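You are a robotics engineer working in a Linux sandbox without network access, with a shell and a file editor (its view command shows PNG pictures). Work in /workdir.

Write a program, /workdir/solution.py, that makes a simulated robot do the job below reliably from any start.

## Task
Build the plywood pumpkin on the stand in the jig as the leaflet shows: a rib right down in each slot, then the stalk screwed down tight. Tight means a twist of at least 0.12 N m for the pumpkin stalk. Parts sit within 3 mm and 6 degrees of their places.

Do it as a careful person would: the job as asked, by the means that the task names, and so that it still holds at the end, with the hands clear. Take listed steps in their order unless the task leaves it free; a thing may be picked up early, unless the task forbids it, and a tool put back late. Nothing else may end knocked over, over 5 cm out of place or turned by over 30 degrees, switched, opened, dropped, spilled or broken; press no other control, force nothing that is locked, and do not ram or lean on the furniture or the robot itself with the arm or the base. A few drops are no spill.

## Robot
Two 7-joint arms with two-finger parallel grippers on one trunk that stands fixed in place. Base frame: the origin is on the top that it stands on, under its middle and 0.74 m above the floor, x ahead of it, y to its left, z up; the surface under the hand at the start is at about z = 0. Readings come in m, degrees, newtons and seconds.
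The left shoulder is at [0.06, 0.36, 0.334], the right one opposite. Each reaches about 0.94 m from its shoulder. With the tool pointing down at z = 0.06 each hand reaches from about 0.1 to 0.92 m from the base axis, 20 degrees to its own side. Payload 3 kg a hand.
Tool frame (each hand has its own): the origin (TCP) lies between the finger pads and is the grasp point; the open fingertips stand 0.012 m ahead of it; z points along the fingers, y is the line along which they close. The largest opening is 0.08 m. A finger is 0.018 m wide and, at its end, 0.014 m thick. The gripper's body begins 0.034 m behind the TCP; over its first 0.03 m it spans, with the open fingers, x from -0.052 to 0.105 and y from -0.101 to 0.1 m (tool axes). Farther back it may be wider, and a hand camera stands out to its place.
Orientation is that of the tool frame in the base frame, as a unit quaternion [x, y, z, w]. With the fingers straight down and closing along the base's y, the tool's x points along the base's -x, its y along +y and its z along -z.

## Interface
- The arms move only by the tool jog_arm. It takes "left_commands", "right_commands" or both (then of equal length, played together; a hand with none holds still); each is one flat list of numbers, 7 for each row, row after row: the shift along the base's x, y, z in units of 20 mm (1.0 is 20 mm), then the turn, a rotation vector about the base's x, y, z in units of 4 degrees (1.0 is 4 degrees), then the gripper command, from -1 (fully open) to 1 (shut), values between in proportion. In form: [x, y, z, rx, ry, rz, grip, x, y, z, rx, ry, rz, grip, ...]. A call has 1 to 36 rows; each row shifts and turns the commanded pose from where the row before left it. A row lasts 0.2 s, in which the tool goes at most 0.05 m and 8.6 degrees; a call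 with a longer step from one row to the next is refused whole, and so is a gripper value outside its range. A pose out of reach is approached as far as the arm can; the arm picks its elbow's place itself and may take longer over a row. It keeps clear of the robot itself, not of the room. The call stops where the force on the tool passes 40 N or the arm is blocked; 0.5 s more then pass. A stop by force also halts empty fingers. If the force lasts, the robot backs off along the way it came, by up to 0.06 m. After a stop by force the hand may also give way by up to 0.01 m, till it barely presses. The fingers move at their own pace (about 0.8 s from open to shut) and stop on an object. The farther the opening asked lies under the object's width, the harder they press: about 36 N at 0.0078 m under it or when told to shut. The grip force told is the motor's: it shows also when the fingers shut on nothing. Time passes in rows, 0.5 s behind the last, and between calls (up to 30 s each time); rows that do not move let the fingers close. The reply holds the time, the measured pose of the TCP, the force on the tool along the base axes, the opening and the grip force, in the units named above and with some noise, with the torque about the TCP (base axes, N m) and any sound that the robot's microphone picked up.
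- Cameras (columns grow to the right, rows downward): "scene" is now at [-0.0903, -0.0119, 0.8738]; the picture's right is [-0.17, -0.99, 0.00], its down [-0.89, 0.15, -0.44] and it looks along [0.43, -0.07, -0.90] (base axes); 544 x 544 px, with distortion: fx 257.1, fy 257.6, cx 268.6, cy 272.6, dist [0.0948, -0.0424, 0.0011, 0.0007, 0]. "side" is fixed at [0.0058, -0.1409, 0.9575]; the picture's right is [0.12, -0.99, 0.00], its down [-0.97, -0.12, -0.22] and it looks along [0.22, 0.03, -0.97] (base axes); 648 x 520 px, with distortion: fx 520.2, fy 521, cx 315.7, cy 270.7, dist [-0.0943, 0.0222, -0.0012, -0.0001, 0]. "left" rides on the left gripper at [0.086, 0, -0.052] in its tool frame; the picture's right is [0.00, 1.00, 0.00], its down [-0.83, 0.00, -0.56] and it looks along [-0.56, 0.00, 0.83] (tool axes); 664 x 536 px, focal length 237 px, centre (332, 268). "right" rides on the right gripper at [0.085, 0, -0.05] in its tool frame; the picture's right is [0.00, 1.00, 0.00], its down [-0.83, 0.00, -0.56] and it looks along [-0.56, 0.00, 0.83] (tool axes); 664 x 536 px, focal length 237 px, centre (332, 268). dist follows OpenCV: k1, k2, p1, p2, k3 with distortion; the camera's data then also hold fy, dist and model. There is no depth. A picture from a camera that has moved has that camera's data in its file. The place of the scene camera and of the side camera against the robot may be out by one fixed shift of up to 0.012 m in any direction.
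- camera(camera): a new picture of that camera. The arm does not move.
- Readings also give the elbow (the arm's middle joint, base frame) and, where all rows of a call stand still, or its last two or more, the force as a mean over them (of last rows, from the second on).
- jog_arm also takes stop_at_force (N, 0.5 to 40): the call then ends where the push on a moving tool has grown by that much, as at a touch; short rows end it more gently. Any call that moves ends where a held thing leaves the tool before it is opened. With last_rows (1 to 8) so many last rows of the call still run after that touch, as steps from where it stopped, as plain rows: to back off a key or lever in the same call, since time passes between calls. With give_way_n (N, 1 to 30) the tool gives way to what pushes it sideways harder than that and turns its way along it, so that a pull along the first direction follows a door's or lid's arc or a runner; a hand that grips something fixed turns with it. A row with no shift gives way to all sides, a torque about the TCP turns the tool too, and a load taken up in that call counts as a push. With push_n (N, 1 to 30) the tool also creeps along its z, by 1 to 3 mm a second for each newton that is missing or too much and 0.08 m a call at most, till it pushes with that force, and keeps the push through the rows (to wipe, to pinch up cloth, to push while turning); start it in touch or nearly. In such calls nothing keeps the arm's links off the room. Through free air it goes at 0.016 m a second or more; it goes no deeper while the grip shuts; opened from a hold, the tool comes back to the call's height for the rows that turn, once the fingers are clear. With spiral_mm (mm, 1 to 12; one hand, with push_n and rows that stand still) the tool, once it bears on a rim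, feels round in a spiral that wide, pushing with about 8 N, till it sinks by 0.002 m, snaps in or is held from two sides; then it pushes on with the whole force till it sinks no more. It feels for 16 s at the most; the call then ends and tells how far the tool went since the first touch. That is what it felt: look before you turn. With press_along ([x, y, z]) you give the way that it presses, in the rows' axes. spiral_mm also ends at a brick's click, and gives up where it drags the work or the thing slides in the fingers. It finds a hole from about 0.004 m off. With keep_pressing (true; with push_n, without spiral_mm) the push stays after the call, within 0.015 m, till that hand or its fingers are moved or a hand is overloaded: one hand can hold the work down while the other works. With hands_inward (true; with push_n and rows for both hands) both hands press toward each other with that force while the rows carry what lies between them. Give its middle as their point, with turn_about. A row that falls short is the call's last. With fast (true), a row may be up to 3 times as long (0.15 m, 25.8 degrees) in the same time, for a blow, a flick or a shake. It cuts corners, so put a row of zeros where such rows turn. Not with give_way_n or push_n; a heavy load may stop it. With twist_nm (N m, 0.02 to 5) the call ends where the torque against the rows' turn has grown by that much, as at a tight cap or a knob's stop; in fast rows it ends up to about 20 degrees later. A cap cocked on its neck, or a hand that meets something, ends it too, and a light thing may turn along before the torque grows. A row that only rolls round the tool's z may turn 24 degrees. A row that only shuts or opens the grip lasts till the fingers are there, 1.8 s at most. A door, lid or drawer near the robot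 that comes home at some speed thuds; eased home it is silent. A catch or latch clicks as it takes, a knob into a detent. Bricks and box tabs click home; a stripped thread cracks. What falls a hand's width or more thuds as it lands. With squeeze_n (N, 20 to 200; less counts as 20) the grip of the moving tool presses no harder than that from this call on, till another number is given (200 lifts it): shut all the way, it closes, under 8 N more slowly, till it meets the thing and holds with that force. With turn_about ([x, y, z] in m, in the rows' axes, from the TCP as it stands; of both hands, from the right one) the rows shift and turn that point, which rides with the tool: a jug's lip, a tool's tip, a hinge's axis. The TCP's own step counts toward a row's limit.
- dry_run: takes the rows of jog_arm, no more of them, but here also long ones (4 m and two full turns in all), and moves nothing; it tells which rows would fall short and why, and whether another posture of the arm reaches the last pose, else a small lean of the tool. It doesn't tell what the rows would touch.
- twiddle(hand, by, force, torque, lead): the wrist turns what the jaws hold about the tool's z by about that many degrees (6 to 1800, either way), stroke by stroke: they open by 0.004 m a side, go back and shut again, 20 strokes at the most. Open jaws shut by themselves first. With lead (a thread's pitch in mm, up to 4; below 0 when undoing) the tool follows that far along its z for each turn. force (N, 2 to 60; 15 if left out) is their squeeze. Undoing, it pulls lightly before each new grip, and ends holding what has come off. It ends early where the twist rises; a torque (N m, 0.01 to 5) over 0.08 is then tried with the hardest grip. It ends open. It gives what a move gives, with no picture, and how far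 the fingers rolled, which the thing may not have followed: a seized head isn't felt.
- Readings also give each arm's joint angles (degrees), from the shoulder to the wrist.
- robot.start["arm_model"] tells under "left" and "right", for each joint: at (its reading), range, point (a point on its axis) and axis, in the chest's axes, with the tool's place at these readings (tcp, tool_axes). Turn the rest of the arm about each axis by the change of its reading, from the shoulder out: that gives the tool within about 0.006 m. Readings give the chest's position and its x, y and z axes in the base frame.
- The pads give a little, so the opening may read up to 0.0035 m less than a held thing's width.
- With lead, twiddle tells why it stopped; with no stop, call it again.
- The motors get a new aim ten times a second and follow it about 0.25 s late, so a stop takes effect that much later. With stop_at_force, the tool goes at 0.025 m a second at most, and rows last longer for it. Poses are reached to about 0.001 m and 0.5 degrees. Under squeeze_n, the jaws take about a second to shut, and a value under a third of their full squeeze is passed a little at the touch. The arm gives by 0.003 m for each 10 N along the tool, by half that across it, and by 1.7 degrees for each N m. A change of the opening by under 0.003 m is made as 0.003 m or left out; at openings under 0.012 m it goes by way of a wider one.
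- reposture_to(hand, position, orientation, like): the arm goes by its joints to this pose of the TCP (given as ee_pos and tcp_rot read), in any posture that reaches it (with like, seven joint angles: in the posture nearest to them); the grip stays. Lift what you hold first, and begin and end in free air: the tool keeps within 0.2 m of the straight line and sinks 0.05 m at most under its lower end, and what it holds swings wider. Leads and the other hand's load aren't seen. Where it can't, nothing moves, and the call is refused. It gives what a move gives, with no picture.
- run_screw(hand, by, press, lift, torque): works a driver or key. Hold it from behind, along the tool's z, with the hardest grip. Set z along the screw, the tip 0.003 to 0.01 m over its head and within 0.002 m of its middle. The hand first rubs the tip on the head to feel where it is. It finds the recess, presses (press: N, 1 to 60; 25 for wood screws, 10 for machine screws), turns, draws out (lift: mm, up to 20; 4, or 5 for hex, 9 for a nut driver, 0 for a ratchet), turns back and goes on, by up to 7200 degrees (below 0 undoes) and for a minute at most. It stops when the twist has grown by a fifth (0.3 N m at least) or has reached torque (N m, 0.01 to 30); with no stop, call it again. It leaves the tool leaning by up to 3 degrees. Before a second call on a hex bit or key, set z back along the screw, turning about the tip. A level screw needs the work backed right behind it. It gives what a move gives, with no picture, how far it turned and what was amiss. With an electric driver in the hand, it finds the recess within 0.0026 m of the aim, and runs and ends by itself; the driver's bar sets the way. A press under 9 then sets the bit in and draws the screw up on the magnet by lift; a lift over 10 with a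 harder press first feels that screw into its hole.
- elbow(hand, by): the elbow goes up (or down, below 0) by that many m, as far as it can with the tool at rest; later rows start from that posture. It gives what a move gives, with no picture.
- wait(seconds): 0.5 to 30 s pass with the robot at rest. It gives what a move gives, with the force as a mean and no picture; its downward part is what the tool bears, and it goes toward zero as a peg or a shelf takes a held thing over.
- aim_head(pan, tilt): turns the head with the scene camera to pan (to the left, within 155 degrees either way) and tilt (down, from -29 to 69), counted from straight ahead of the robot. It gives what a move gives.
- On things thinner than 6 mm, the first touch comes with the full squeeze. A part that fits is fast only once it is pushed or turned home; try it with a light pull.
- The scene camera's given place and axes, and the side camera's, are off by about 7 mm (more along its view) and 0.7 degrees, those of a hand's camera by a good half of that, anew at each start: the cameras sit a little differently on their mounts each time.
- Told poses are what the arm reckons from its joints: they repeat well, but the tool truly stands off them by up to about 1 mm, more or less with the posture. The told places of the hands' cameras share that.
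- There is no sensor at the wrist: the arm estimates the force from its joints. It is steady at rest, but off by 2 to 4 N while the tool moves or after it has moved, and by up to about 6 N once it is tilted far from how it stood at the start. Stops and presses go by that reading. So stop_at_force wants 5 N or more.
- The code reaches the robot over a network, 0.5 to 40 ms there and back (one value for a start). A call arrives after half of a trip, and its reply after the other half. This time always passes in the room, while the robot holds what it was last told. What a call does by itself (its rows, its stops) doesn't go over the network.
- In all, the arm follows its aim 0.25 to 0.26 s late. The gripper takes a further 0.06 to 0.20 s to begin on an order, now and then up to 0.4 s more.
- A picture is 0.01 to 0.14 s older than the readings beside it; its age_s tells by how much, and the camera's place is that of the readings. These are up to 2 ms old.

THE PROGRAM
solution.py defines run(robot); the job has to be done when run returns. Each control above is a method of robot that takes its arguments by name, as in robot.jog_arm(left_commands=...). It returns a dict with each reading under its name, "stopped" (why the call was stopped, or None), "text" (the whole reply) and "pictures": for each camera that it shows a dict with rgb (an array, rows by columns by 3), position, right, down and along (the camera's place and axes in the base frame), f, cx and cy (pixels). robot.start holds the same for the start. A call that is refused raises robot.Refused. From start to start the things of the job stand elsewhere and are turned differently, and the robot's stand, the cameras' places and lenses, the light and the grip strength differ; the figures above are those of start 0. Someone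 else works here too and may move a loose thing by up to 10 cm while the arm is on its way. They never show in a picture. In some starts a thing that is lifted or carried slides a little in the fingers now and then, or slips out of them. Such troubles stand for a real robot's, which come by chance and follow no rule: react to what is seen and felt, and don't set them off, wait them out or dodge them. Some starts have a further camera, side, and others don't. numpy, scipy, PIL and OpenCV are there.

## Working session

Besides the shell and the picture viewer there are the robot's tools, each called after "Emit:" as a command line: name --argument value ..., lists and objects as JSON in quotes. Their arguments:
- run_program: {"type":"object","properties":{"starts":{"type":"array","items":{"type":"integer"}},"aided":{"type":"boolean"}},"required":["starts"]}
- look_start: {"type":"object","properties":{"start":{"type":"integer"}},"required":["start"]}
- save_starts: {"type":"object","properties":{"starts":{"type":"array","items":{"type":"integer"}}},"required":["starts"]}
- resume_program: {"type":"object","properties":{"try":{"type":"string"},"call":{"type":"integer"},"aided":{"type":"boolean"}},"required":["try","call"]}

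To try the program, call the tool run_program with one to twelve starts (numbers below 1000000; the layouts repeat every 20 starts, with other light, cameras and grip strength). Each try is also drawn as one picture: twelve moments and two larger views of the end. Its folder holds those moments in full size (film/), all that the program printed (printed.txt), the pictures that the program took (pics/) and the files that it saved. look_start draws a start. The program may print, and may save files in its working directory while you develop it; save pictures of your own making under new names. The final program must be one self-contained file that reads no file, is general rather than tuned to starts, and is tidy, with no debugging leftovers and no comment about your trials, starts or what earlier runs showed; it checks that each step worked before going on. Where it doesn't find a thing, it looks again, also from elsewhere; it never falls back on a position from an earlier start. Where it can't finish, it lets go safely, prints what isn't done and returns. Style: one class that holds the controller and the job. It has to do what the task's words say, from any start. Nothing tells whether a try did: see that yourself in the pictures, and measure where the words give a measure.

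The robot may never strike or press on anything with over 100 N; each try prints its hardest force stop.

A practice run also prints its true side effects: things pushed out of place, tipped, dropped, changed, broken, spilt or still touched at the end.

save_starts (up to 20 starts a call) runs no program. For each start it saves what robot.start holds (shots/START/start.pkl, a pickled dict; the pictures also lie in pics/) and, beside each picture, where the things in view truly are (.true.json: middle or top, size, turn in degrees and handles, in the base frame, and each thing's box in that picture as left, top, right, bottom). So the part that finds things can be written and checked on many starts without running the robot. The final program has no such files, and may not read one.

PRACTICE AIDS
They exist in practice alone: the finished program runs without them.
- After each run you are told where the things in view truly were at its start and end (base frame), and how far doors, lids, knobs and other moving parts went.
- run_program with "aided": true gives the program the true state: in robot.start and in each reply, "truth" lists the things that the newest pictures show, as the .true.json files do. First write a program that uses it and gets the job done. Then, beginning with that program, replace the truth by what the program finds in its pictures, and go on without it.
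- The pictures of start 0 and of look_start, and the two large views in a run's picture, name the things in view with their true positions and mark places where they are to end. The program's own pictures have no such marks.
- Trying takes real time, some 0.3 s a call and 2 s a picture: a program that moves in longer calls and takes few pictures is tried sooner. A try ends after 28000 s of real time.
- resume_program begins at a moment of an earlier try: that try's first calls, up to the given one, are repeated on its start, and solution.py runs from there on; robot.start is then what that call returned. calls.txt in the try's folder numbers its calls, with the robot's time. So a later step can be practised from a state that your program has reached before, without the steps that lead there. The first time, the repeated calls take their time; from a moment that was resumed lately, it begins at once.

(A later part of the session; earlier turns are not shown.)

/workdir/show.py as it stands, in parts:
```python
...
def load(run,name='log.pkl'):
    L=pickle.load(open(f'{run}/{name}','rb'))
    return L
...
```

```bash
cd /workdir && sed -n 1,420p ctl.py
```

```text
# ---------------------------------------------------------------- the job

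LOOKOUTS = [((0.30, -0.05, 0.36), -45), ((0.28, -0.15, 0.33), 10), ((0.36, 0.10, 0.36), -85),
            ((0.40, -0.20, 0.36), -170), ((0.38, 0.22, 0.36), 0), ((0.50, 0.00, 0.40), -90)]
CLEAR_HEIGHT = 0.185
APPROACH = 0.055
TOUCHING = -0.0015
TIGHT_NM = 0.2


class Trouble(Exception):
    """The job cannot go on."""


class PumpkinBuilder:
    """Works with one arm at a time, led by that arm's hand camera; the other arm waits out of the way."""

    def __init__(self, robot):
        self.robot, self.state = robot, robot.start
        self.arms = [make_arm(robot.start, name) for name in ('left', 'right')]
        self.heights = np.full(ROOM.shape[:2], UNSEEN, np.float32)
        self.stand, self.stalk, self.fixtures = None, None, []
        self.racked, self.loose, self.seated = [], [], {}
        self.last_place = None
        self.tight = False

    # ---- moving

    def call(self, name, **arguments):
        self.state = getattr(self.robot, name)(**arguments)
        return self.state['stopped']

    def reading(self, name):
        return self.state[f'{self.arm.name}_{name}']

    def tool(self):
        return pose_of(self.reading('ee_pos'), Rotation.from_quat(self.reading('tcp_rot')).as_matrix())

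    def holding(self):
        return self.arm.held is not None and self.reading('gripper_width') > 0.004

    def other_arm(self):
        return self.arms[self.arm is self.arms[0]]

    def path(self, goals, step, step_degrees):
        poses = [self.tool()]
        for goal in goals:
            poses += way(poses[-1], goal, step, step_degrees)
        return poses

    def rows(self, goals, step, step_degrees):
        poses = self.path(goals, step, step_degrees)
        return [[*((b - a)[:3, 3] / 0.02), *(Rotation.from_matrix(b[:3, :3] @ a[:3, :3].T).as_rotvec() / DEG / 4)]
                for a, b in zip(poses, poses[1:])]

    def commands(self, rows):
        grip = 1 - self.arm.opening / 0.04
        return {self.arm.name + '_commands': [float(value) for row in rows for value in (*row, grip)]}

    def play(self, rows, **options):
        for first in range(0, len(rows), 36):
            if self.call('jog_arm', **self.commands(rows[first:first + 36]), **options):
                break
        return self.state['stopped']

    def is_at(self, goal):
        miss = offset(goal, self.tool())
        return np.linalg.norm(miss[:3]) < 0.004 and np.linalg.norm(miss[3:]) < 2.5 * DEG

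    def move(self, *goals, step=0.03, step_degrees=7, **options):
        """Goes through the goals in straight lines. Tells whether the hand arrived."""
        self.play(self.rows(goals, step, step_degrees), **options)
        return self.is_at(goals[-1])

    def feel(self, *goals, force, step=0.005):
        """Goes slowly, and stops at a touch."""
        return self.move(*goals, step=step, step_degrees=3, stop_at_force=force)

    def stay(self, **options):
        return self.play([[0] * 6], **options)

    def jaws(self, opening):
        self.arm.opening = opening
        if opening:
            self.arm.held = None
        self.stay()

    def dry_run(self, goals, step=0.1, step_degrees=40):
        try:
            return self.robot.dry_run(**self.commands(self.rows(goals, step, step_degrees)))['text']
        except self.robot.Refused:
            return ''

    def in_reach(self, goals):
        return 'every row is in reach' in self.dry_run(goals)

    def load_points(self):
        """Points on what the hand holds, in the tool's axes."""
        return apply(self.arm.held, self.arm.rim) if self.arm.held is not None else np.zeros((0, 3))

    def lifted(self, pose, height=CLEAR_HEIGHT):
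        """The pose, raised if need be till the hand and its load are wholly above that height."""
        lowest = apply(pose, np.vstack([hand_points(0.08), self.load_points()]))[:, 2].min()
        return raised(pose, max(0.0, height - lowest))

    def rise(self, height=CLEAR_HEIGHT):
        goal = self.lifted(self.tool(), height)
        return self.is_at(goal) or self.move(goal)

    def travel(self, *goals):
        """Goes over everything to the first goal, in a posture from which the arm can go on through the others."""
        if not any(words in self.dry_run(goals[-1:], 4, 360) for words in ('every row is in reach', 'another posture')):
            return False
        above, loaded = self.lifted(goals[0]), self.holding()
        postures, strain = (values[0] for values in solve_arm(self.arm, goals[-1][None]))
        for index in np.argsort(strain)[:min(3, np.isfinite(strain).sum())]:
            if not self.rise() or self.holding() != loaded:
                return False
            try:
                self.call('reposture_to', hand=self.arm.name, position=above[:3, 3].tolist(), like=postures[index].tolist(),
                          orientation=Rotation.from_matrix(above[:3, :3]).as_quat().tolist())
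            except self.robot.Refused:
                continue
            if self.is_at(above) and self.in_reach(goals):
                return self.is_at(goals[0]) or self.move(goals[0])
        return False

    def rest(self):
        if not self.travel(hand_pose([0.32, 0.39 * self.arm.side, 0.7], 0)):
            self.rise(0.4)

    def use(self, arm):
        """Sends the working arm to its rest if the other one is wanted."""
        if arm is not self.arm:
            self.rest()
            self.arm = arm

    # ---- planning

    def things(self, but=None):
        parts = [self.stand, self.stalk, *self.racked, *self.loose, *self.seated.values(), *self.fixtures]
        return [thing for thing in parts if thing is not None and thing is not but]

    def space(self, but=None):
        """What is in the way: the things of known shape, and a map of heights for all else."""
        robot_parts = [(arm.shoulder, 0.16) for arm in self.arms] + [(np.zeros(3), 0.12)]
        return Record(things=self.things(but), heights=fenced(self.heights, self.things(), robot_parts))

    @staticmethod
    def gap(points, space):
        """The least room round the points; below TOUCHING they would meet something."""
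        above = (points[:, 2] - height_at(space.heights, points)).min()
        return above if above < TOUCHING else clearance(points, space.things)

    def costs(self, arm, poses, points, space, approach=0.0):
        """How hard each pose is for an arm whose hand takes up the points, and the way to it; inf if impossible."""
        postures, strain = solve_arm(arm, np.array(poses))
        links = link_points(arm, postures[np.arange(len(poses)), strain.argmin(1)])
        costs = strain.min(1) + (lean_of(np.array(poses)) - 35).clip(0) / 5
        for index in np.flatnonzero(np.isfinite(costs)):
            entry = backed(poses[index], approach)
            steps = [backed(poses[index], approach / 2), entry, raised(entry, 0.04), raised(entry, 0.09)] * (approach > 0)
            gap = self.gap(np.vstack([links[index], apply(poses[index], points)]), space)
            if gap > TOUCHING and steps:
                gap = min(gap, self.gap(np.vstack(apply_each(np.array(steps), points)), space))
            costs[index] += np.inf if gap < TOUCHING else max(0, 0.003 - gap) / 0.002
        return costs

    def hold_costs(self, arm, pose, holds, space):
        """How hard it is for the arm to take, or let go of, a part at that pose by each of the holds."""
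        costs, tools = np.full(len(holds), np.inf), pose @ np.array([hold.pose for hold in holds])
        for opening in (NARROW, WIDE):
            chosen = np.flatnonzero((lean_of(tools) < 62) & [hold.opening == opening for hold in holds])
            if len(chosen):
                costs[chosen] = self.costs(arm, tools[chosen], hand_points(opening), space, APPROACH)
        return costs

    def slot_pose(self, slot):
        return self.stand.pose @ spin(slot)

    def empty_slots(self):
        """In an order that leaves low, free ways to the later ones; slots with a rib lying across them are left out."""
        first = min(SLOT_HEADINGS, key=lambda slot: abs(wrap(heading(self.slot_pose(slot)[:, 0]) - 30)))
        return [int(slot) for slot in (first + np.array([0, 60, 120, -60, -120, -180])) % 360 if slot not in self.seated]

    def slot_costs(self, arm, holds, but=None):
        """For each empty slot, how hard it is to put a rib in by each of the holds."""
        space, strays = self.space(but), [rib for rib in [*self.loose, self.stalk] if rib and rib is not but]
        return {slot: self.hold_costs(arm, self.slot_pose(slot), holds, space) for slot in self.empty_slots()
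                if min(clearance(apply(raised(self.slot_pose(slot), up), RIB_RIM), strays) for up in (0, 0.02)) > 0.002}

    # ---- looking

    def look(self):
        """A view of the hand's camera. The hand's pose in it comes from the picture's own, finer data."""
        arm = self.arm
        picture = self.robot.camera(camera=arm.name)['pictures'][arm.name]
        if arm.white is None:
            arm.white, arm.eye = white_of(picture), inverse(self.tool()) @ place_of(picture)
        arm.sightings.append((self.tool(), place_of(picture)))
        told = shifted(place_of(picture), -arm.skew)
        view = make_view(picture, arm, told, told @ inverse(arm.eye), self.reading('gripper_width'))
        carve(self.heights, view)
        return view

    def learn_eye(self, views):
        """Splits the camera's told place into its place on the hand and a fixed shift of the told place."""
        arm = self.arm
        slopes = np.vstack([np.c_[tool[:3, :3], np.eye(3)[:, :2]] for tool, _ in arm.sightings])
        gaps = np.concatenate([(told - tool)[:3, 3] for tool, told in arm.sightings])
        solution = np.linalg.lstsq(slopes, gaps, rcond=None)[0]
        axes = Rotation.from_matrix([tool[:3, :3].T @ told[:3, :3] for tool, told in arm.sightings]).mean()
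        skew = np.r_[solution[3:], 0]
        for view in views:
            view.told = shifted(view.told, arm.skew - skew)
        arm.eye, arm.skew = pose_of(solution[:3], axes.as_matrix()), skew

    def look_from(self, poses):
        """A view from each of the poses that the hand gets to."""
        return [self.look() for pose in poses if self.travel(pose)]

    def look_round(self, point, height, back, count, arms=None):
        """Views of a point from several sides, by the working arm unless the other gets round it much better."""
        yaws, space = np.arange(0, 360, 15), self.space()
        poses = [hand_pose([*point[:2], height] - turn(UP, yaw) @ [back, 0, 0], yaw) for yaw in yaws]
        rings = [(arm, self.costs(arm, poses, hand_points(0.08), space) < 5) for arm in arms or self.arms]
        arm, usable = max(rings, key=lambda ring: ring[1].sum() * (2 if ring[0] is self.arm else 1))
        self.use(arm)
        chosen = list(np.flatnonzero(usable))
        while len(chosen) > count:
            gaps = (np.roll(yaws[chosen], -1) - np.roll(yaws[chosen], 1)) % 360
            del chosen[gaps.argmin()]
        return self.look_from(poses[index] for index in chosen)

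    def follow_stand(self, views, also=()):
        """Brings the stand, which has some play in its jig, and the ribs in it up to date."""
        stand = make_thing(STAND, self.stand.pose, [1.5, 1.5, 0.4], [0.08, 0.08, 0.8])
        fit(views, [stand], [*self.things(but=self.stand), *also])
        note('stand', pm(offset(self.stand.pose, stand.pose)), round(stand.match, 2), round(stand.seen))  # DEV
        if stand.match > 0.5:
            for rib in self.seated.values():
                rib.pose = stand.pose @ inverse(self.stand.pose) @ rib.pose
            self.stand = stand
        return stand.match > 0.5

    # ---- getting ready

    def survey(self):
        """Finds the stand, learns from several views of it how each hand's camera sits, and finds the parts."""
        for self.arm in self.arms:
            self.rise(0.35)
        self.use(self.arms[0])
        for position, yaw in LOOKOUTS:
            views = self.look_from([hand_pose(position, yaw)])
            first = find_stand(views[0], position, 0.4) if views else None
            if first and self.calibrate(views, first):
                break
        else:
            raise Trouble('the stand was not found')
        middle = self.last_place = self.stand.pose[:3, 3]
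        self.racked = find_standing_ribs(views, middle, 0.36, [self.stand])
        fit(views, self.things(), reaches=(2, 2), calibrate=True)
        self.fixtures = [Record(shape=RACK, pose=rib.pose) for rib in self.racked]
        self.fixtures.append(Record(shape=JIG, pose=self.stand.pose))
        self.stalk = find_stalk(views, middle, 0.45, self.things())
        note('survey', len(views), pm(self.arm.mount), pp(self.stand.pose), [round(t.match, 2) for t in [self.stand, *self.racked]], self.stalk and pp(self.stalk.pose))  # DEV
        self.use(self.arms[1])
        if not any(self.calibrate([], self.stand) for _ in range(2)):
            raise Trouble('the second hand did not see the stand')
        note('survey', pm(self.arm.mount), pp(self.stand.pose), round(self.stand.match, 2))  # DEV

    def calibrate(self, views, first):
        """Looks at the stand from all sides, far and near, and fits the stand and the camera's mount together."""
        middle = first.pose[:3, 3] * [1, 1, 0]
        level = pose_of(middle, turn(UP, heading(first.pose[:, 0])))
        self.stand = make_thing(STAND, level, [20, 20, 0.05], [0.05, 0.05, 5])
        views += self.look_round(middle, 0.36, 0.15, 2 + 3 * len(views), [self.arm])
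        views += self.look_round(middle, 0.2, 0.025, 4, [self.arm])
        found = [(view, find_stand(view, middle, 0.12)) for view in views]
        found = [(view, stand) for view, stand in found if stand]
        if len(found) < 4:
            return False
        views[:] = [view for view, _ in found]
        self.learn_eye(views)
        for view, stand in found:
            alike = stand.pose if stand.pose[:3, 0] @ level[:3, 0] > 0 else stand.pose @ spin(180)
            view.error = offset(view.told, level @ inverse(alike) @ view.told)
        fit(views, [self.stand], self.racked, reaches=(3, 2, 2), calibrate=True)
        if self.stand.match < 0.6:
            self.arm.mount = np.zeros(6)
        return self.stand.match >= 0.6

    # ---- taking and leaving parts

    def go_for(self, plans):
        """Takes the hand over the part by the cheapest plan that works, and gives that plan. None if none does."""
        for plan in sorted(plans, key=lambda plan: plan.cost)[:24]:
            if plan.cost == np.inf:
                break
            self.use(plan.arm)
            self.arm.opening = plan.hold.opening
            pick = plan.pose @ plan.hold.pose
            if self.travel(backed(pick, APPROACH), pick):
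                note('plan', plan.arm.name, round(plan.cost, 1), 'hold', pp(plan.hold.pose), plan.hold.opening, 'lean', round(lean_of(pick)), self.reading('joint angles'))  # DEV
                return plan
        return None

    def grip(self, pose, hold, rim):
        """Feels its way on to a part and shuts the fingers. Tells whether the part is in them."""
        pick = pose @ hold.pose
        self.jaws(hold.opening)
        self.feel(backed(pick, 0.03), backed(pick, 0.005), force=9)
        if self.is_at(backed(pick, 0.005)):
            self.feel(backed(pick, -hold.touch), force=6, step=0.002)
            if self.state['stopped']:
                self.move(raised(self.tool(), 0.001))
        if self.is_at(pick):
            self.jaws(0)
            if hold.widths[0] < self.reading('gripper_width') < hold.widths[1]:
                self.arm.held, self.arm.rim = inverse(self.tool()) @ pose, rim
                self.last_place = apply(pose, rim.mean(0))
                return True
            self.jaws(hold.opening)
        note('NOGRIP', pm(offset(pick, self.tool())))  # DEV
        self.feel(backed(pick, APPROACH), force=12)
        return False

    def let_go(self, opening):
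        self.jaws(opening)
        self.move(backed(self.tool(), APPROACH), step=0.02)

    def free_spots(self):
        """Bare places on the table where a hand can work at ease, the best first."""
        spots, space = table_grid([0.28, 0], 0.3, 0, 0.03).reshape(-1, 3), self.space()
        spots = spots[np.linalg.norm(spots, axis=1) > 0.16]
        ease = np.min([solve_arm(arm, np.array([hand_pose(spot + 0.02 * UP, -90 * arm.side) for spot in spots]))[1].min(1)
                       for arm in self.arms], 0)
        room = sum(np.array([self.gap(spot + ring(radius, 2, 24), space) > 0 for spot in spots]).astype(int)
                   for radius in (0, 20, 35, 50, 65, 80, 100))
        return spots[np.argsort(ease - 2 * room)][:8]

    def put_down(self, axis):
        """Sets the held part on a bare place, with the axis (in the part's axes) as near to upright as can be."""
        points, load, puts = np.vstack([hand_points(WIDE)]), self.load_points(), []
        for spot, yaw, most in product(self.free_spots(), range(0, 360, 30), (50, 40, 30, 20)):
            plumb = hand_pose(0, yaw)[:3, :3]
            swing = Rotation.align_vectors([UP], [plumb @ self.arm.held[:3, :3] @ axis])[0].as_rotvec()
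            angle = np.linalg.norm(swing) / DEG + 1e-9
            rotation = Rotation.from_rotvec(swing * min(1, most / angle)).as_matrix() @ plumb
            turned_load = load @ rotation.T
            put = pose_of(spot - [*turned_load.mean(0)[:2], turned_load[:, 2].min()], rotation)
            puts.append((max(0, angle - most) / 3 + len(puts) / 200, put))
        costs = self.costs(self.arm, [put for _, put in puts], points, self.space(), APPROACH) + [c for c, _ in puts]
        for index in np.argsort(costs)[:min(12, np.isfinite(costs).sum())]:
            put = puts[index][1]
            if self.travel(raised(put, 0.015), put):
                note('put down', pp(put @ self.arm.held), 'lean', round(lean_of(put)), round(costs[index], 1))  # DEV
                self.feel(raised(put, -0.004), force=5, step=0.002)
                self.last_place = apply(self.tool(), load.mean(0))
                self.let_go(WIDE)
                return
            if not self.holding():
                return
        raise Trouble('there is no room to set a part down')

    # ---- finding ribs

    def check_rib(self, slot, views):
        """Whether the views show a rib right down in the slot."""
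        self.seated.pop(slot, None)
        rib = make_thing(SLOTTED_RIB, self.slot_pose(slot), [0.5, 0.7, 4], [0.6, 0.4, 0.6], TENON)
        fit(views, [rib], self.things())
        error = apply(inverse(self.slot_pose(slot)) @ rib.pose, RIB_MIDDLE) - RIB_MIDDLE
        note('check', slot, np.round(error * 1000, 1), round(rib.match, 2), round(rib.seen))  # DEV
        if rib.match > 0.6 and np.linalg.norm(error) < 0.0025:
            self.seated[slot] = rib
        return slot in self.seated

    def search_rib(self):
        """Looks for a rib that is unaccounted for: round where one was last, then round the stand and both sides."""
        middle = self.stand.pose[:3, 3]
        for place in (self.last_place, middle, middle + [-0.1, 0.3, 0], middle + [0, -0.28, 0]):
            views = self.look_round(place, 0.33, 0.13, 4)
            if any([self.check_rib(slot, views) for slot in self.empty_slots()]):
                return
            for spot in orange_spots(views, place, 0.4, self.things(), self.space().heights) if len(views) > 1 else ():
                rough = find_loose_rib(views, spot, self.things())
                note('spot', np.round(spot, 3), rough and (pp(rough.pose), round(rough.match, 2)))  # DEV
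                spot = apply(rough.pose, RIB_CENTRE) if rough else spot
                near = self.look_round(spot, 0.21, 0.06, 3)
                near += views[:max(0, 3 - len(near))]
                rib = (rough and fit_rib(near, [rough.pose], self.things(), 3, 3)) or find_loose_rib(near, spot, self.things())
                if rib:
                    note('FOUND', pp(rib.pose), np.round(apply(rib.pose, RIB_CENTRE), 3), round(rib.match, 2), round(rib.orange, 2))  # DEV
                    self.loose.append(rib)
                    return

    # ---- taking ribs

    def rack_plans(self):
        """Ways to take a racked rib to the next slot: short, with little turning, and easy on the arm."""
        space, plans = self.space(), []
        for arm in self.arms:
            into = self.slot_costs(arm, TOP_HOLDS)
            for rib in self.racked:
                picking = self.hold_costs(arm, rib.pose, TOP_HOLDS, space)
                for (rank, slot), (index, hold) in product(enumerate(into), enumerate(TOP_HOLDS)):
                    carry = (self.slot_pose(slot) - rib.pose) @ hold.pose
                    crowding = sum(1 - clearance(apply(self.slot_pose(slot), RIB_RIM), [stray], 0.15) / 0.15
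                                   for stray in self.loose)
                    cost = (picking[index] + into[slot][index] + hold.cost + np.linalg.norm(carry[:3, 3]) / 0.01
                            + np.linalg.norm(carry[:3, :3]) * 2 + 12 * rank + 150 * crowding + (arm is not self.arm))
                    plans.append(Record(cost=cost, arm=arm, part=rib, pose=rib.pose, hold=hold, slot=slot))
        return plans

    def loose_plans(self, rib):
        """Ways to pick up a stray rib: best to go straight into a slot, else to pass to the other hand, else any."""
```

```bash
cd /workdir && sed -n 420,810p ctl.py; cat foot.py dev.py tr.sh
```

```text
        """Ways to pick up a stray rib: best to go straight into a slot, else to pass to the other hand, else any."""
        space, plans = self.space(), []
        for arm in self.arms:
            into = np.min([[np.inf] * len(TOP_HOLDS), *self.slot_costs(arm, TOP_HOLDS, rib).values()], 0)
            onward = np.r_[into, np.full(len(OTHER_HOLDS), np.inf)]
            for hold, cost, after in zip(TOP_HOLDS + OTHER_HOLDS,
                                         self.hold_costs(arm, rib.pose, TOP_HOLDS + OTHER_HOLDS, space), onward):
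                if cost < np.inf:
                    after = min(after, 10 if any(takers(hold.pose, hold.opening)) else 25)
                    plans.append(Record(cost=cost + hold.cost + after + (arm is not self.arm), arm=arm, part=rib,
                                        pose=rib.pose, hold=hold, slot=None))
        note('loose plans', len(plans), np.round(sorted(p.cost for p in plans)[:4], 1))  # DEV
        return plans

    def take_racked_rib(self, rib, hold):
        """Grips a rib that stands in a rack and draws it out. A rib that is not as expected is looked for anew."""
        self.racked = [other for other in self.racked if other is not rib]
        self.last_place = apply(rib.pose, RIB_CENTRE)
        seen = make_thing(SLOTTED_RIB, rib.pose, [1.5, 1.5, 0.3], [0.5, 0.3, 0.5], TENON)
        fit([self.look()], [seen], self.things())
        note('pre', pm(offset(rib.pose, seen.pose)), round(seen.match, 2))  # DEV
        if seen.match > 0.55 and self.grip(seen.pose, hold, RIB_RIM):
            view, gripped = self.look(), make_thing(SLOTTED_RIB, seen.pose, [1, 1, 0.5], [0.7, 0.3, 0.7], TENON)
            fit([view], [gripped], self.things())
            note('grip', pm(offset(seen.pose, gripped.pose)), round(gripped.match, 2), round(ends_met(gripped), 2))  # DEV
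            self.arm.held = inverse(view.tool) @ (gripped if gripped.match > 0.55 else seen).pose
            self.move(raised(self.tool(), 0.025), step=0.01)

    def take_loose_rib(self, rib, hold):
        """Grips a stray rib, if it is still as it was seen, and lifts it clear."""
        self.loose = [other for other in self.loose if other is not rib]
        self.last_place = apply(rib.pose, RIB_CENTRE)
        seen = fit_rib([self.look()], [rib.pose], self.things(), 1.5, 1)
        note('pre', seen and (pm(offset(rib.pose, seen.pose)), round(seen.match, 2)))  # DEV
        if seen and self.grip(seen.pose, hold, RIB_RIM):
            if not self.feel(raised(self.tool(), 0.045), force=12) and self.holding():
                note('HOOKED')  # DEV
                self.let_go(hold.opening)

    def fetch_rib(self):
        """Tries to get a rib into a hand: a stray one if it can be gripped, else a racked one. Gives the slot meant."""
        if len(self.seated) + len(self.racked) + len(self.loose) < len(SLOT_HEADINGS):
            self.search_rib()
        plan = self.go_for([plan for rib in self.loose for plan in self.loose_plans(rib)])
        if plan:
            self.take_loose_rib(plan.part, plan.hold)
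            return None
        plan = self.go_for(self.rack_plans())
        if plan:
            self.take_racked_rib(plan.part, plan.hold)
            return plan.slot
        if self.empty_slots():
            raise Trouble('a rib cannot be gripped where it lies' if self.loose + self.racked else 'a rib was not found')
        return None

    # ---- ribs in the hand

    def rib_stayed(self, view):
        """Whether the rib sits between the finger pads as it did; small shifts are taken into account."""
        expected, pivot = view.tool @ self.arm.held, inverse(self.arm.held)[:3, 3]
        firm = make_thing(RIB, expected, [0.15, 0.5, 0.15], [0.5, 0.06, 0.5], pivot)
        loose = make_thing(RIB, expected, [1.5, 0.5, 1.5], [0.5, 1, 0.5], pivot)
        fit([view], [firm], self.things(), reaches=(3, 2, 2))
        fit([view], [loose], self.things(), reaches=(5, 3, 2, 2))
        note('held', [(np.round((apply(inverse(expected) @ r.pose, np.array([TENON, TONGUE])) - [TENON, TONGUE]) * 1000, 1).tolist(), round(r.match, 2), round(ends_met(r), 2)) for r in (firm, loose)])  # DEV
        for rib in (firm, loose):
            if rib.match > 0.7 and ends_met(rib) > 0.55:
                self.arm.held = inverse(view.tool) @ rib.pose
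                return True
        return False

    def see_held_rib(self):
        """Looks anew at how the rib sits in the fingers. Tells whether it is still there."""
        if not self.holding():
            return False
        view, held = self.look(), self.arm.held
        if abs(held[1, 1]) < 0.7:
            guesses = climb(rib_score([view], self.things()), [view.tool @ held] * 20, inverse(held)[:3, 3], 1.5, 5,
                            count=400)
            rib = fit_rib([view], [view.tool @ held, guesses[0]], self.things(), 2, 4)
            note('edge held', rib and (pm(offset(view.tool @ held, rib.pose)), round(rib.match, 2)))  # DEV
        else:
            self.arm.held = flat_in_fingers(held)
            rib = None if self.rib_stayed(view) else find_held_rib(view, view.tool @ self.arm.held, self.things())
            rib and note('SLID tcp', np.round((inverse(rib.pose) @ view.tool)[:3, 3] * 1000, 1), pm(offset(view.tool @ held, rib.pose)), round(rib.match, 2), round(ends_met(rib), 2))  # DEV
        if rib:
            self.arm.held = inverse(view.tool) @ rib.pose
        return True

    def slot_for_held_rib(self, wanted):
        """The wanted slot, or else the easiest, that the rib can go into as it is held now. None if there is none."""
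        hold = Record(pose=inverse(self.arm.held), opening=NARROW)
        if abs(hold.pose[1, 1]) < 0.9 or lean_of(hold.pose) > 35 or hold.pose[2, 3] < 0.09:
            return None
        costs = {slot: cost[0] - 10 * (slot == wanted) for slot, cost in self.slot_costs(self.arm, [hold]).items()}
        return min((slot for slot in costs if costs[slot] < np.inf), key=costs.get, default=None)

    def meeting_plans(self):
        """Poses of the held rib at which the other hand can take it by a hold that suits a slot."""
        giver, taker, space = self.arm, self.other_arm(), self.space()
        own, holds = inverse(giver.held), list(takers(inverse(giver.held), self.grip_opening()))
        into = np.min([[np.inf] * len(holds), *self.slot_costs(taker, holds).values()], 0) if holds else []
        plans = []
        for onward, hold in sorted(zip(into, holds), key=lambda pair: pair[0] + pair[1].cost)[:4]:
            level = meeting(*(own, hold.pose)[::int(giver.side)])
            ribs = np.array([pose_of([x, y, z], turn(UP, yaw) @ turn([0, 1, 0], tilt) @ level) @ pose_of(-RIB_CENTRE)
                             for x, y, z, yaw, tilt in product((0.24, 0.32, 0.4), (-0.06, 0.04), (0.17, 0.26),
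                                                               (-35, 0, 35), (0, 30))])
            costs = (self.costs(giver, ribs @ own, np.vstack([hand_points(WIDE), self.load_points()]), space, 0.12)
                     + self.costs(taker, ribs @ hold.pose, hand_points(NARROW), space, 0.12))
            plans += [Record(cost=cost + onward + hold.cost + 30 * apply(rib, RIB_CENTRE)[2], pose=rib, hold=hold)
                      for cost, rib in zip(costs, ribs) if cost + onward < np.inf]
        return sorted(plans, key=lambda plan: plan.cost)

    def grip_opening(self):
        return NARROW if self.reading('gripper_width') < 0.011 else WIDE

    def hand_over(self):
        """Passes the held rib to the other hand, which takes it by its top. Tells whether a way was found."""
        giver, taker, opening = self.arm, self.other_arm(), self.grip_opening()
        for plan in self.meeting_plans()[:6]:
            offer = plan.pose @ inverse(giver.held)
            if not (self.travel(offer) and self.in_reach([backed(offer, 0.12)])):
                if self.holding():
                    continue
            if not self.see_held_rib():
                return True
            if not any(hold is plan.hold for hold in takers(inverse(giver.held), opening)):
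                continue
            rib = self.tool() @ giver.held
            note('meet', giver.name, pp(rib), round(plan.cost, 1), 'taker', pp(plan.hold.pose))  # DEV
            self.arm, taker.opening, take = taker, NARROW, rib @ plan.hold.pose
            taken = (self.travel(backed(take, 0.13), take) and self.move(backed(take, APPROACH), step=0.015)
                     and self.grip(rib, plan.hold, RIB_RIM))
            if taken:
                self.arm = giver
                self.jaws(opening)
            self.move(backed(self.tool(), 0.12 if taken else 0.07), step=0.015)
            self.use(self.other_arm())
            if taken or not self.holding():
                return True
        return False

    def carry_rib(self, goal):
        """Takes the held rib to over the goal: low if there is a free way, else over everything."""
        hover = raised(goal, 0.025) @ inverse(self.arm.held)
        down, space, load = goal @ inverse(self.arm.held), self.space(), self.load_points()
        for goals in ([hover], [shifted(hover, 0.09 * goal[:3, 0]), hover],
                      [self.lifted(self.tool(), 0.14), self.lifted(hover, 0.14), hover]):
            poses = np.array(self.path(goals, 0.008, 4))
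            if (self.gap(np.vstack(apply_each(poses[2:-2] if len(poses) > 4 else poses, load)), space) > 0.004
                    and self.gap(np.vstack(apply_each(poses[::4], hand_points(NARROW))), space) > TOUCHING
                    and self.in_reach(goals + [down])):
                note('carry', len(goals))  # DEV
                if self.move(*goals, step=0.025, step_degrees=6) or not self.holding():
                    return self.holding()
                break
        note('carry by travel')  # DEV
        return self.travel(hover, down) and self.holding()

    def rib_gap(self, goal):
        return apply(inverse(goal) @ self.tool() @ self.arm.held, TENON)[2] - TENON[2]

    def insert_rib(self, slot):
        """Lines the held rib up over the slot, pushes it down and lets go. Backs off if it has shifted or jams."""
        if not self.carry_rib(self.slot_pose(slot)):
            return
        for width in (3, 4):
            view = self.look()
            if not self.rib_stayed(view):
                break
            self.follow_stand([view], [Record(shape=RIB, pose=view.tool @ self.arm.held)])
            goal = self.slot_pose(slot)
            self.last_place = apply(goal, RIB_CENTRE)
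            self.feel(*(raised(goal, height) @ inverse(self.arm.held) for height in (0.017, -0.004)), force=6, step=0.002)
            note('gap', round(self.rib_gap(goal) * 1000, 1), np.round((apply(inverse(goal) @ self.tool() @ self.arm.held, np.array([TENON, TONGUE])) - [TENON, TONGUE])[:, :2] * 1000, 1).tolist())  # DEV
            if self.rib_gap(goal) > 0.002 and self.holding():
                self.stay(push_n=10, spiral_mm=width, press_along=[0, 0, -1])
                note('SPIRAL gap', round(self.rib_gap(goal) * 1000, 1))  # DEV
            if self.rib_gap(goal) < 0.003 or not self.holding():
                self.let_go(NARROW)
                view = self.look()
                self.follow_stand([view], [Record(shape=RIB, pose=goal)])
                self.check_rib(slot, [view])
                slot in self.seated or note('NOT SEATED', slot)  # DEV
                return
            self.move(raised(self.tool(), 0.025 - self.rib_gap(goal)), step=0.008)
        note('BACKOFF')  # DEV
        self.feel(raised(self.tool(), 0.03), force=12)
        self.rise(0.14)

    def deliver_rib(self, wanted):
        """Gets the held rib into a slot, by way of the other hand if need be; failing that, lays it down."""
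        for _ in range(5):
            if not self.see_held_rib():
                break
            slot = self.slot_for_held_rib(wanted)
            if slot is not None:
                self.insert_rib(slot)
            elif not self.hand_over():
                break
        if self.holding():
            note('LAYDOWN')  # DEV
            face = np.array([0, 1, 0])
            self.put_down(face if self.arm.held[2, 1] < 0 else -face)
        elif self.arm.held is not None:
            self.last_place = (self.tool() @ self.arm.held @ pose_of(RIB_CENTRE))[:3, 3]
            note('LOST', np.round(self.last_place, 3))  # DEV
            self.let_go(NARROW)

    def ribs_are_down(self):
        """Checks all the slots once more from several sides."""
        views = self.look_round(self.stand.pose[:3, 3], 0.22, 0.06, 3)
        self.follow_stand(views)
        return all([self.check_rib(int(slot), views) for slot in SLOT_HEADINGS])

    def set_ribs(self):
        for _ in range(24):
            if not self.empty_slots() and self.ribs_are_down():
                return
            self.deliver_rib(self.fetch_rib())
        raise Trouble('the ribs would not go into their slots')

    # ---- the stalk

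    def search_stalk(self):
        """Looks for the stalk round where it was last, then round the stand and to both sides."""
        middle, self.stalk = self.stand.pose[:3, 3], None
        for place in (self.last_place, middle * [0.5, 1, 1], middle, middle + [-0.1, 0.3, 0], middle + [0, -0.28, 0]):
            views = self.look_round(place, 0.28, 0.08, 3)
            self.stalk = find_stalk(views, place, 0.35, self.things()) if views else None
            if self.stalk:
                note('stalk at', pp(self.stalk.pose), round(self.stalk.match, 2))  # DEV
                return
        raise Trouble('the stalk was not found')

    def stalk_plans(self):
        """Ways to grip the stalk: along its axis if there is room for the hand, else as nearly so as can be."""
        pose, space = self.stalk.pose, self.space()
        pose = pose @ spin(heading(pose[2]))
        return [Record(cost=cost + hold.cost + (arm is not self.arms[0]) * 3, arm=arm, pose=pose, hold=hold)
                for arm in self.arms
                for hold, cost in zip(STALK_HOLDS, self.hold_costs(arm, pose, STALK_HOLDS, space))]

    def take_stalk(self, plan):
        """Grips the stalk, if it is still as it was seen, and lifts it."""
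        before, self.stalk, self.last_place = self.stalk.pose, None, plan.pose[:3, 3]
        standing = before[2, 2] > 0.99
        seen = fit_stalk([self.look()], before, self.things(), [3, 3, 0.5] if standing else 2, 0.3 if standing else 2)
        note('stalk near', seen and (pp(seen.pose), round(seen.match, 2)))  # DEV
        if seen and self.grip(shifted(plan.pose, (seen.pose - before)[:3, 3]), plan.hold, STALK_RIM):
            self.feel(raised(backed(self.tool(), 0.015), 0.02), force=12)

    def see_held_stalk(self):
        """Looks at the stalk in the fingers and notes how it sits there. Gives the view, or None if it is gone."""
        if not self.holding():
            return None
        view = self.look()
        expected = view.tool @ self.arm.held
        stalk = fit_stalk([view], expected, [], 1.5, 1.5, reaches=(4, 3, 2))
        if stalk is None or stalk.match < 0.65:
            guess = climb(stalk_score([view]), [expected], inverse(self.arm.held)[:3, 3], 4, [6, 6, 0])[0]
            stalk = max([stalk, fit_stalk([view], guess, [], 4, 6)], key=lambda s: s.match if s else 0)
            note('STALK SLID')  # DEV
        if stalk:
            self.arm.held = inverse(view.tool) @ stalk.pose
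            note('held stalk', pp(self.arm.held), round(stalk.match, 2))  # DEV
        return view

    def stalk_in_line(self):
        """Whether the stalk lies along the fingers, so that a roll of the wrist turns it about its own axis."""
        return self.holding() and lean_of(self.arm.held) < 6 and np.linalg.norm(self.arm.held[:2, 3]) < 0.004

    def stalk_hand(self, height, yaw):
        """The hand's pose that holds the stalk upright over the stud, with its foot at that height."""
        plumb = hand_pose(0, yaw)[:3, :3]
        rotation = Rotation.align_vectors([UP], [plumb @ self.arm.held[:3, 2]])[0].as_matrix() @ plumb
        return pose_of(apply(self.stand.pose, height * UP) - rotation @ self.arm.held[:3, 3], rotation)

    def stalk_foot(self):
        """The held stalk's foot in the stand's axes."""
        return (inverse(self.stand.pose) @ self.tool() @ self.arm.held)[:3, 3]

    def centre_stalk(self, yaw):
        """Lowers the stalk to just over the stud, correcting by eye. Tells whether it is centred there."""
        for height in (0.137, 0.131, 0.131, 0.131, None):
            view = self.see_held_stalk()
            if not self.stalk_in_line():
                return False
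            self.follow_stand([view], [Record(shape=STALK, pose=view.tool @ self.arm.held)])
            foot = self.stalk_foot()
            note('foot', np.round(foot * 1000, 1))  # DEV
            if height is None or (foot[2] < 0.133 and np.linalg.norm(foot[:2]) < 0.4 * MM):
                return np.linalg.norm(foot[:2]) < 1 * MM
            self.move(self.stalk_hand(height, yaw), step=0.008, step_degrees=3)
        return False

    def start_stalk(self):
        """Sets the held stalk on the stud and starts its thread. Tells whether it took."""
        yaw = heading(self.stand.pose[:3, 3] - self.arm.shoulder) - 45 * self.arm.side + 50
        for _ in range(4):
            turning = [self.stalk_hand(0.125, yaw - angle) for angle in (0, 60, 120)]
            if not (self.travel(self.stalk_hand(0.15, yaw), *turning) and self.centre_stalk(yaw)):
                if self.stalk_in_line():
                    continue
                return False
            self.feel(self.stalk_hand(0.119, yaw), force=5, step=0.0015)
            note('ON', np.round(self.stalk_foot() * 1000, 1))  # DEV
            for _ in range(2):
                foot = self.tool()[:3, :3] @ self.arm.held[:3, 3]
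                self.play([[0, 0, 0, 0, 0, -3]] * 5, push_n=5, turn_about=foot.tolist())
                note('turned', np.round(self.stalk_foot() * 1000, 1))  # DEV
            if not self.see_held_stalk():
                return False
            note('turned, seen', np.round(self.stalk_foot() * 1000, 1))  # DEV
            if self.stalk_foot()[2] < 0.125 or not self.feel(raised(self.tool(), 0.008), force=6, step=0.002):
                return True
        return False

    def stalk_on_stud(self):
        """How far the stalk's foot stands over the hub, seen from above. None if it is not on the stud."""
        view = self.look()
        stalk = max((fit_stalk([view], raised(self.stand.pose, (HUB_TOP + up) * MM), self.things(), [1, 1, 3], 0.5)
                     for up in (0, 6)), key=lambda s: s.match if s else 0)
        note('end stalk', stalk and (pp(inverse(self.stand.pose) @ stalk.pose), stalk.match))  # DEV
        return stalk and (inverse(self.stand.pose) @ stalk.pose)[2, 3] - HUB_TOP * MM

    def screw_stalk(self):
        """Turns the stalk down till the twist is reached, and looks that it sits on the hub."""
        for _ in range(6):
            stopped = self.call('twiddle', hand=self.arm.name, by=1800, force=15, torque=TIGHT_NM, lead=1.0)
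            note('twiddle', stopped, np.round(self.stalk_foot() * 1000, 1), self.reading('torque'))  # DEV
            if stopped:
                break
        self.last_place = self.stand.pose[:3, 3]
        self.let_go(WIDE)
        standing = self.stalk_on_stud()
        self.tight = standing is not None and standing < 1.5 * MM and 'twist' in (stopped or '')

    def set_stalk(self):
        if self.stalk:
            self.last_place = self.stalk.pose[:3, 3]
        self.use(self.arms[0])
        for _ in range(10):
            self.search_stalk()
            plan = self.go_for(self.stalk_plans())
            if plan is None:
                raise Trouble('the stalk cannot be gripped where it lies')
            self.take_stalk(plan)
            if self.see_held_stalk() and self.stalk_in_line() and self.start_stalk():
                self.screw_stalk()
                if self.tight:
                    return
            elif self.holding():
                self.put_down(UP)
            if self.arm.held is not None:
                self.last_place = self.tool()[:3, 3]
                note('LOST stalk', np.round(self.last_place, 3))  # DEV
                self.let_go(WIDE)
        raise Trouble('the stalk would not go on')

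    # ---- all of it

    def leave(self):
        """Sets down whatever a hand still holds, and takes the hands away."""
        for self.arm in (self.arm, self.other_arm()):
            if self.holding():
                self.feel(raised(self.tool(), -self.tool()[2, 3]), force=5)
                self.let_go(WIDE)
            self.rest()

    def run(self):
        try:
            self.survey()
            self.set_ribs()
            self.set_stalk()
        except (Trouble, self.robot.Refused) as trouble:
            print('Stopped:', trouble)
        self.leave()
        if len(self.seated) == len(SLOT_HEADINGS) and self.tight:
            print('Done: six ribs are down in their slots and the stalk is tight.')
        else:
            print(f'Not done: {len(SLOT_HEADINGS) - len(self.seated)} slots are without a rib;',
                  'the stalk is', 'tight.' if self.tight else 'not screwed down tight.')


def run(robot):
    PumpkinBuilder(robot).run()


import pickle, traceback
np.set_printoptions(suppress=True, linewidth=200, legacy='1.25')
TRACE = []
def pp(T): return f"{np.round(T[:3,3]*1000,1)} {np.round(Rotation.from_matrix(T[:3,:3]).as_euler('xyz',degrees=True),1)}"
def pm(m): return f"{np.round(m[:3]*1000,1)} {np.round(m[3:]/DEG,1)}"
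def note(*a): TRACE.append('    ' + ' '.join(str(x) for x in a).replace('np.float64', ''))
class Spy:
    def __init__(s, r):
        s.r = r; s.start = r.start; s.Refused = r.Refused; s.log = []; s.n = 0
    def __getattr__(s, name):
        def f(**k):
            try: r = getattr(s.r, name)(**k); s.n += 1
            except s.Refused as e: TRACE.append(f"  refused {name} {str(e)[:150]}"); raise
            c = dict(r)
            c['pictures'] = {n: {**p, 'rgb': cv2.imencode('.png', p['rgb'])[1]} for n, p in (r.get('pictures') or {}).items()}
            s.log.append((name, k, c))
            if name == 'dry_run':
                if 'every row' not in r['text']: TRACE.append(f"{s.n} dry no {r['text'][-130:]}") if 'another' not in r['text'] or len(next(iter(k.values()))) > 7 else 0
                return r
            if name == 'camera':
                TRACE.append(f"{s.n} cam"); return r
            h = k.get('hand') or ('left' if 'left_commands' in k else 'right' if 'right_commands' in k else 'left'); p = np.array(r[h + '_ee_pos']); R = Rotation.from_quat(r[h + '_tcp_rot']).as_matrix()
            t = [t for t in r.get('truth', []) if 'rib' in t['name'] or 'stalk' in t['name']]
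            t = min(t, key=lambda t: np.linalg.norm(np.array(t['centre']) - p), default=None)
            tt = f"| {t['name'][8:]} {np.round((np.array(t['centre'])-p)@R*1000).astype(int)} z{t['foot_top_z']} y{t['yaw']} t{t['tilt']}" if t and r[h + '_gripper_width'] < 0.026 and np.linalg.norm(np.array(t['centre']) - p) < 0.09 else ''
            ex = [l.replace('(left hand)','').replace('(right hand)','').replace('stopped in ','')[:60] for l in r['text'].split('\n') if not l.startswith(('t:', 'left_', 'right_', 'chest', 'head', 'left joints', 'right joints', 'truth'))]
            TRACE.append(f"{s.n} {name[:3]}{h[0]} t{r['t']} {np.round(p*1000,1)} w{r[h + '_gripper_width']} F{r[h + '_contact_force']} {[x for x in k if 'comm' not in x]} {ex} {tt}")
            return r
        return f
real_run = run
def run(robot):
    spy = Spy(robot)
    try:
        real_run(spy)
    except Exception:
        print(traceback.format_exc()[-900:])
    finally:
        open('trace.txt', 'w').write('\n'.join(TRACE) + '\n')
        pickle.dump((robot.start, spy.log), open('spy.pkl', 'wb'))
        print([l.split()[0] + ' ' + l.split()[1][:4] if len(l.split()) > 1 else l.strip() for l in TRACE if l.startswith('    ') and l.split()[0].isupper() and l.split()[0] not in ('ON', 'SPIRAL')])
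import pickle,glob,sys,time
exec(''.join(open('/workdir/'+n+'.py').read() for n in ('vis','kin','hold','ctl')))
np.set_printoptions(suppress=True,linewidth=190,legacy='1.25')
def pp(T): return f"{np.round(T[:3,3]*1000,1)} {np.round(Rotation.from_matrix(T[:3,:3]).as_euler('xyz',degrees=True),1)}"
def pm(m): return f"{np.round(m[:3]*1000,1)} {np.round(m[3:]/DEG,1)}"
def note(*a): print('   ',*a)
def spy(run,st=''):
    start,log=pickle.load(open(glob.glob(f'/workdir/runs/{run}*{st}/spy.pkl')[0],'rb')); return start,[None]+log
def spic(log,i,cam=None):
    P=log[i][2]['pictures']; p=dict(P[cam] if cam else next(iter(P.values()))); p['rgb']=cv2.imdecode(p['rgb'],-1); return p
def last_state(log,i):
    while 'left_ee_pos' not in log[i][2] or log[i][0]=='dry_run': i-=1
    return log[i][2]
def cams(log,name=None): return [i for i in range(1,len(log)) if log[i][0]=='camera' and name in (None,log[i][1]['camera'])]
class Fake:
    Refused=ValueError
    def __init__(s,start,log): s.start,s.log,s.i=start,log,0
    def camera(s,camera): return {'pictures':{camera:spic(s.log,s.i)}}
def builder(run,st=''):
    start,log=spy(run,st); return PumpkinBuilder(Fake(start,log)),log
def view(b,i):
    b.robot.i=i; b.state=last_state(b.robot.log,i); b.arm=b.arms[b.robot.log[i][1]['camera']=='right']; return b.look()
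def grid(ims,name,cols=3,labels=None):
    h=max(i.shape[0] for i in ims); w=max(i.shape[1] for i in ims); rows=-(-len(ims)//cols)
    out=np.zeros((rows*h,cols*w,3),np.uint8)
    for k,i in enumerate(ims):
        i=np.ascontiguousarray(i)
        if labels is not None: cv2.putText(i,str(labels[k]),(4,16),0,0.55,(255,255,0),2)
        out[k//cols*h:k//cols*h+i.shape[0],k%cols*w:k%cols*w+i.shape[1]]=i
    cv2.imwrite('/workdir/v/'+name+'.png',out[...,::-1])
def draw(view,things,others=(),scale=3,box=None,reach=2,gain=1.5):
    im=(255*(view.rgb/255.*gain).clip(0,1)**0.8).astype(np.uint8)
    cam=camera_of(view); E=[]
    for t in things:
        e=find_edges(view,cam,t,[o for o in [*things,*others] if o is not t],reach)
        if e: E.append((e,project(view,cam,apply(t.pose,e.points))))
    if box is None:
        if not E: return im
        P=np.vstack([p for _,p in E]); box=np.r_[(P.min(0)-12).clip(0),P.max(0)+12].astype(int)
    x0,y0,x1,y1=box; im=im[y0:y1,x0:x1]
    if scale>20: scale=scale/max(im.shape[:2])
    im=cv2.resize(im,None,fx=scale,fy=scale,interpolation=cv2.INTER_CUBIC)
    for e,P in E:
        for p,f,m in zip(P,e.found,e.miss):
            q=((p-[x0,y0]+0.5)*scale-0.5)*16
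            cv2.circle(im,(int(q[0]),int(q[1])),18,(0,255,0) if f and abs(m)<0.5 else (255,255,0) if f and abs(m)<1 else (255,0,255),-1,cv2.LINE_AA,4)
    return im
def joints(L,lo=1,hi=None,by=20):
    last={}
    for i in range(lo,hi or len(L)):
        n,k,r=L[i]
        if n in('jog_arm','twiddle','reposture_to','elbow'):
            h=k.get('hand') or ('left' if 'left_commands' in k else 'right'); q=np.array(r[h+'_joint angles'])
            if h not in last or np.abs(q-last[h]).max()>by:
                R=Rotation.from_quat(r[h+'_tcp_rot']).as_matrix(); last[h]=q
                print(i,h[0],np.round(np.array(r[h+'_ee_pos'])*1000).astype(int),int(heading(-R[:,0])),'lean',int(np.arccos(min(1,-R[2,2]))/DEG),q.round().astype(int),np.round(r[h+'_elbow'],2),[l[:150] for l in r['text'].split('\n') if 'reach' in l])
def surveyed(run,st=''):
    """replays the survey"""
    b,L=builder(run,st); C=iter(cams(L)); b.all=[]
    def look():
        i=next(C); b.robot.i=i; b.state=last_state(L,i); v=PumpkinBuilder.look(b); b.all.append(v); return v
    b.look=look; b.move=lambda *a,**k: True; b.go=lambda *a,**k: True; b.call=lambda *a,**k: None
    b.survey(); del b.look
    return b,L
def true_rib(L,i): return [t for t in L[i][2]['truth'] if 'rib' in t['name']]
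#!/bin/sh
# tr.sh RUNGLOB [regex]: notes and remarkable lines of a trace
f=$(ls -d /workdir/runs/$1 | tail -1)/trace.txt
awk '/^[0-9]/{n=$1} /^ /{print n, $0} /^[0-9].*(stopped|thud|dry no|reach|left the tool|force)/ && !/\[\] *(\||$)/{print}' $f | sed 's/  */ /g' | grep -E "${2:-.}" | cut -c1-${W:-170}
```

View /workdir/start0/pics/000_scene.png

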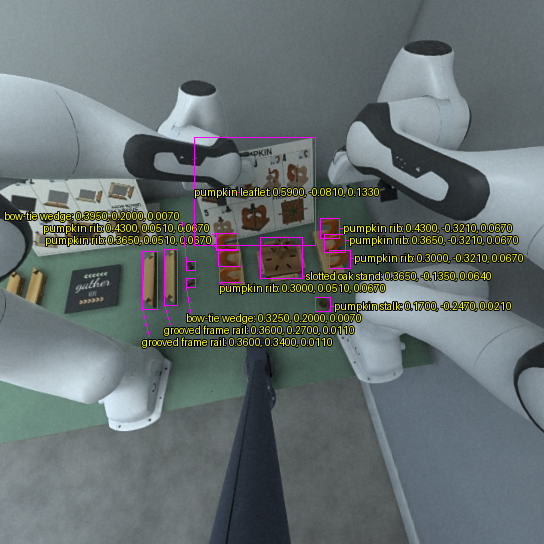

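```bash
cd /workdir && ls runs shots | head -60; ls runs/013*; cat t19.py; python - <<'E'
import json,glob
d=json.load(open(glob.glob('shots/4/pics/*scene*.true.json')[0]))
for t in (d if isinstance(d,list) else d.get('things',d)): print(t)
E
```

```text
runs:
002_start0
003_start0
004_start0
005_start0
006_start1
006_start10
006_start19
007_start19
008_start19
009_start1
009_start19
010_start8
011_start2
011_start3
011_start4
011_start8
012_start0
013_start4

shots:
0
1
10
11
12
13
14
15
16
17
18
19
2
3
4
5
6
7
8
9
calls.txt
film
film.png
pics
printed.txt
solution.py
spy.pkl
trace.txt
from dev import *
b,L=builder('013','start4')
for i in (198,199,200):
    n,k,r=L[i]; print(i,np.round(k['like']),np.round(k['position'],2),'->',r['right_joint angles'],r['right_elbow'],[l for l in r['text'].split('\n') if not l.startswith(('left','right_','t:','chest','head','truth'))])
print(L[196-1][2]['right_joint angles'] if 'right_joint angles' in L[195][2] else L[194][2]['right_joint angles'])
print(L[197][2]['text'][:300])
ims=[draw(view(b,i),[],box=(130,120,530,445),scale=1.3) for i in (134,137,140)]
grid(ims,'a',3)
{'name': 'pumpkin rib', 'centre': [0.3, 0.051, 0.067], 'size': [0.076, 0.008, 0.116], 'yaw': 90.0, 'tilt': 0, 'foot_top_z': [0.009, 0.125], 'box': [215, 271, 237, 287]}
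{'name': 'pumpkin rib', 'centre': [0.365, 0.051, 0.067], 'size': [0.076, 0.008, 0.116], 'yaw': 90.0, 'tilt': 0, 'foot_top_z': [0.009, 0.125], 'box': [213, 254, 233, 272]}
{'name': 'pumpkin rib', 'centre': [0.43, 0.051, 0.067], 'size': [0.076, 0.008, 0.116], 'yaw': 90.0, 'tilt': 0, 'foot_top_z': [0.009, 0.125], 'box': [211, 239, 232, 256]}
{'name': 'pumpkin rib', 'centre': [0.3, -0.321, 0.067], 'size': [0.076, 0.008, 0.116], 'yaw': -90.0, 'tilt': 0, 'foot_top_z': [0.009, 0.125], 'box': [320, 252, 341, 269]}
{'name': 'pumpkin rib', 'centre': [0.365, -0.321, 0.067], 'size': [0.076, 0.008, 0.116], 'yaw': -90.0, 'tilt': 0, 'foot_top_z': [0.009, 0.125], 'box': [315, 236, 335, 255]}
{'name': 'pumpkin rib', 'centre': [0.43, -0.321, 0.067], 'size': [0.076, 0.008, 0.116], 'yaw': -90.0, 'tilt': 0, 'foot_top_z': [0.009, 0.125], 'box': [311, 222, 329, 241]}
{'name': 'pumpkin stalk', 'centre': [0.185, -0.217, 0.021], 'size': [0.05, 0.05, 0.042], 'yaw': -120.0, 'tilt': 0, 'foot_top_z': [0.0, 0.042], 'box': [300, 296, 314, 310]}
{'name': 'pumpkin leaflet', 'centre': [0.571, -0.176, 0.133], 'size': [0.42, 0.193, 0.265], 'yaw': -90.0, 'tilt': 0, 'foot_top_z': [0.0, 0.265], 'box': [210, 150, 331, 248]}
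{'name': 'slotted oak stand', 'centre': [0.365, -0.135, 0.064], 'size': [0.132, 0.132, 0.127], 'yaw': -90.0, 'tilt': 0, 'foot_top_z': [0.0, 0.127], 'box': [255, 242, 295, 282]}
{'name': 'bow-tie wedge', 'centre': [0.395, 0.2, 0.007], 'size': [0.033, 0.033, 0.014], 'yaw': -20.0, 'tilt': 0, 'foot_top_z': [0.0, 0.014], 'box': [183, 267, 191, 276]}
```

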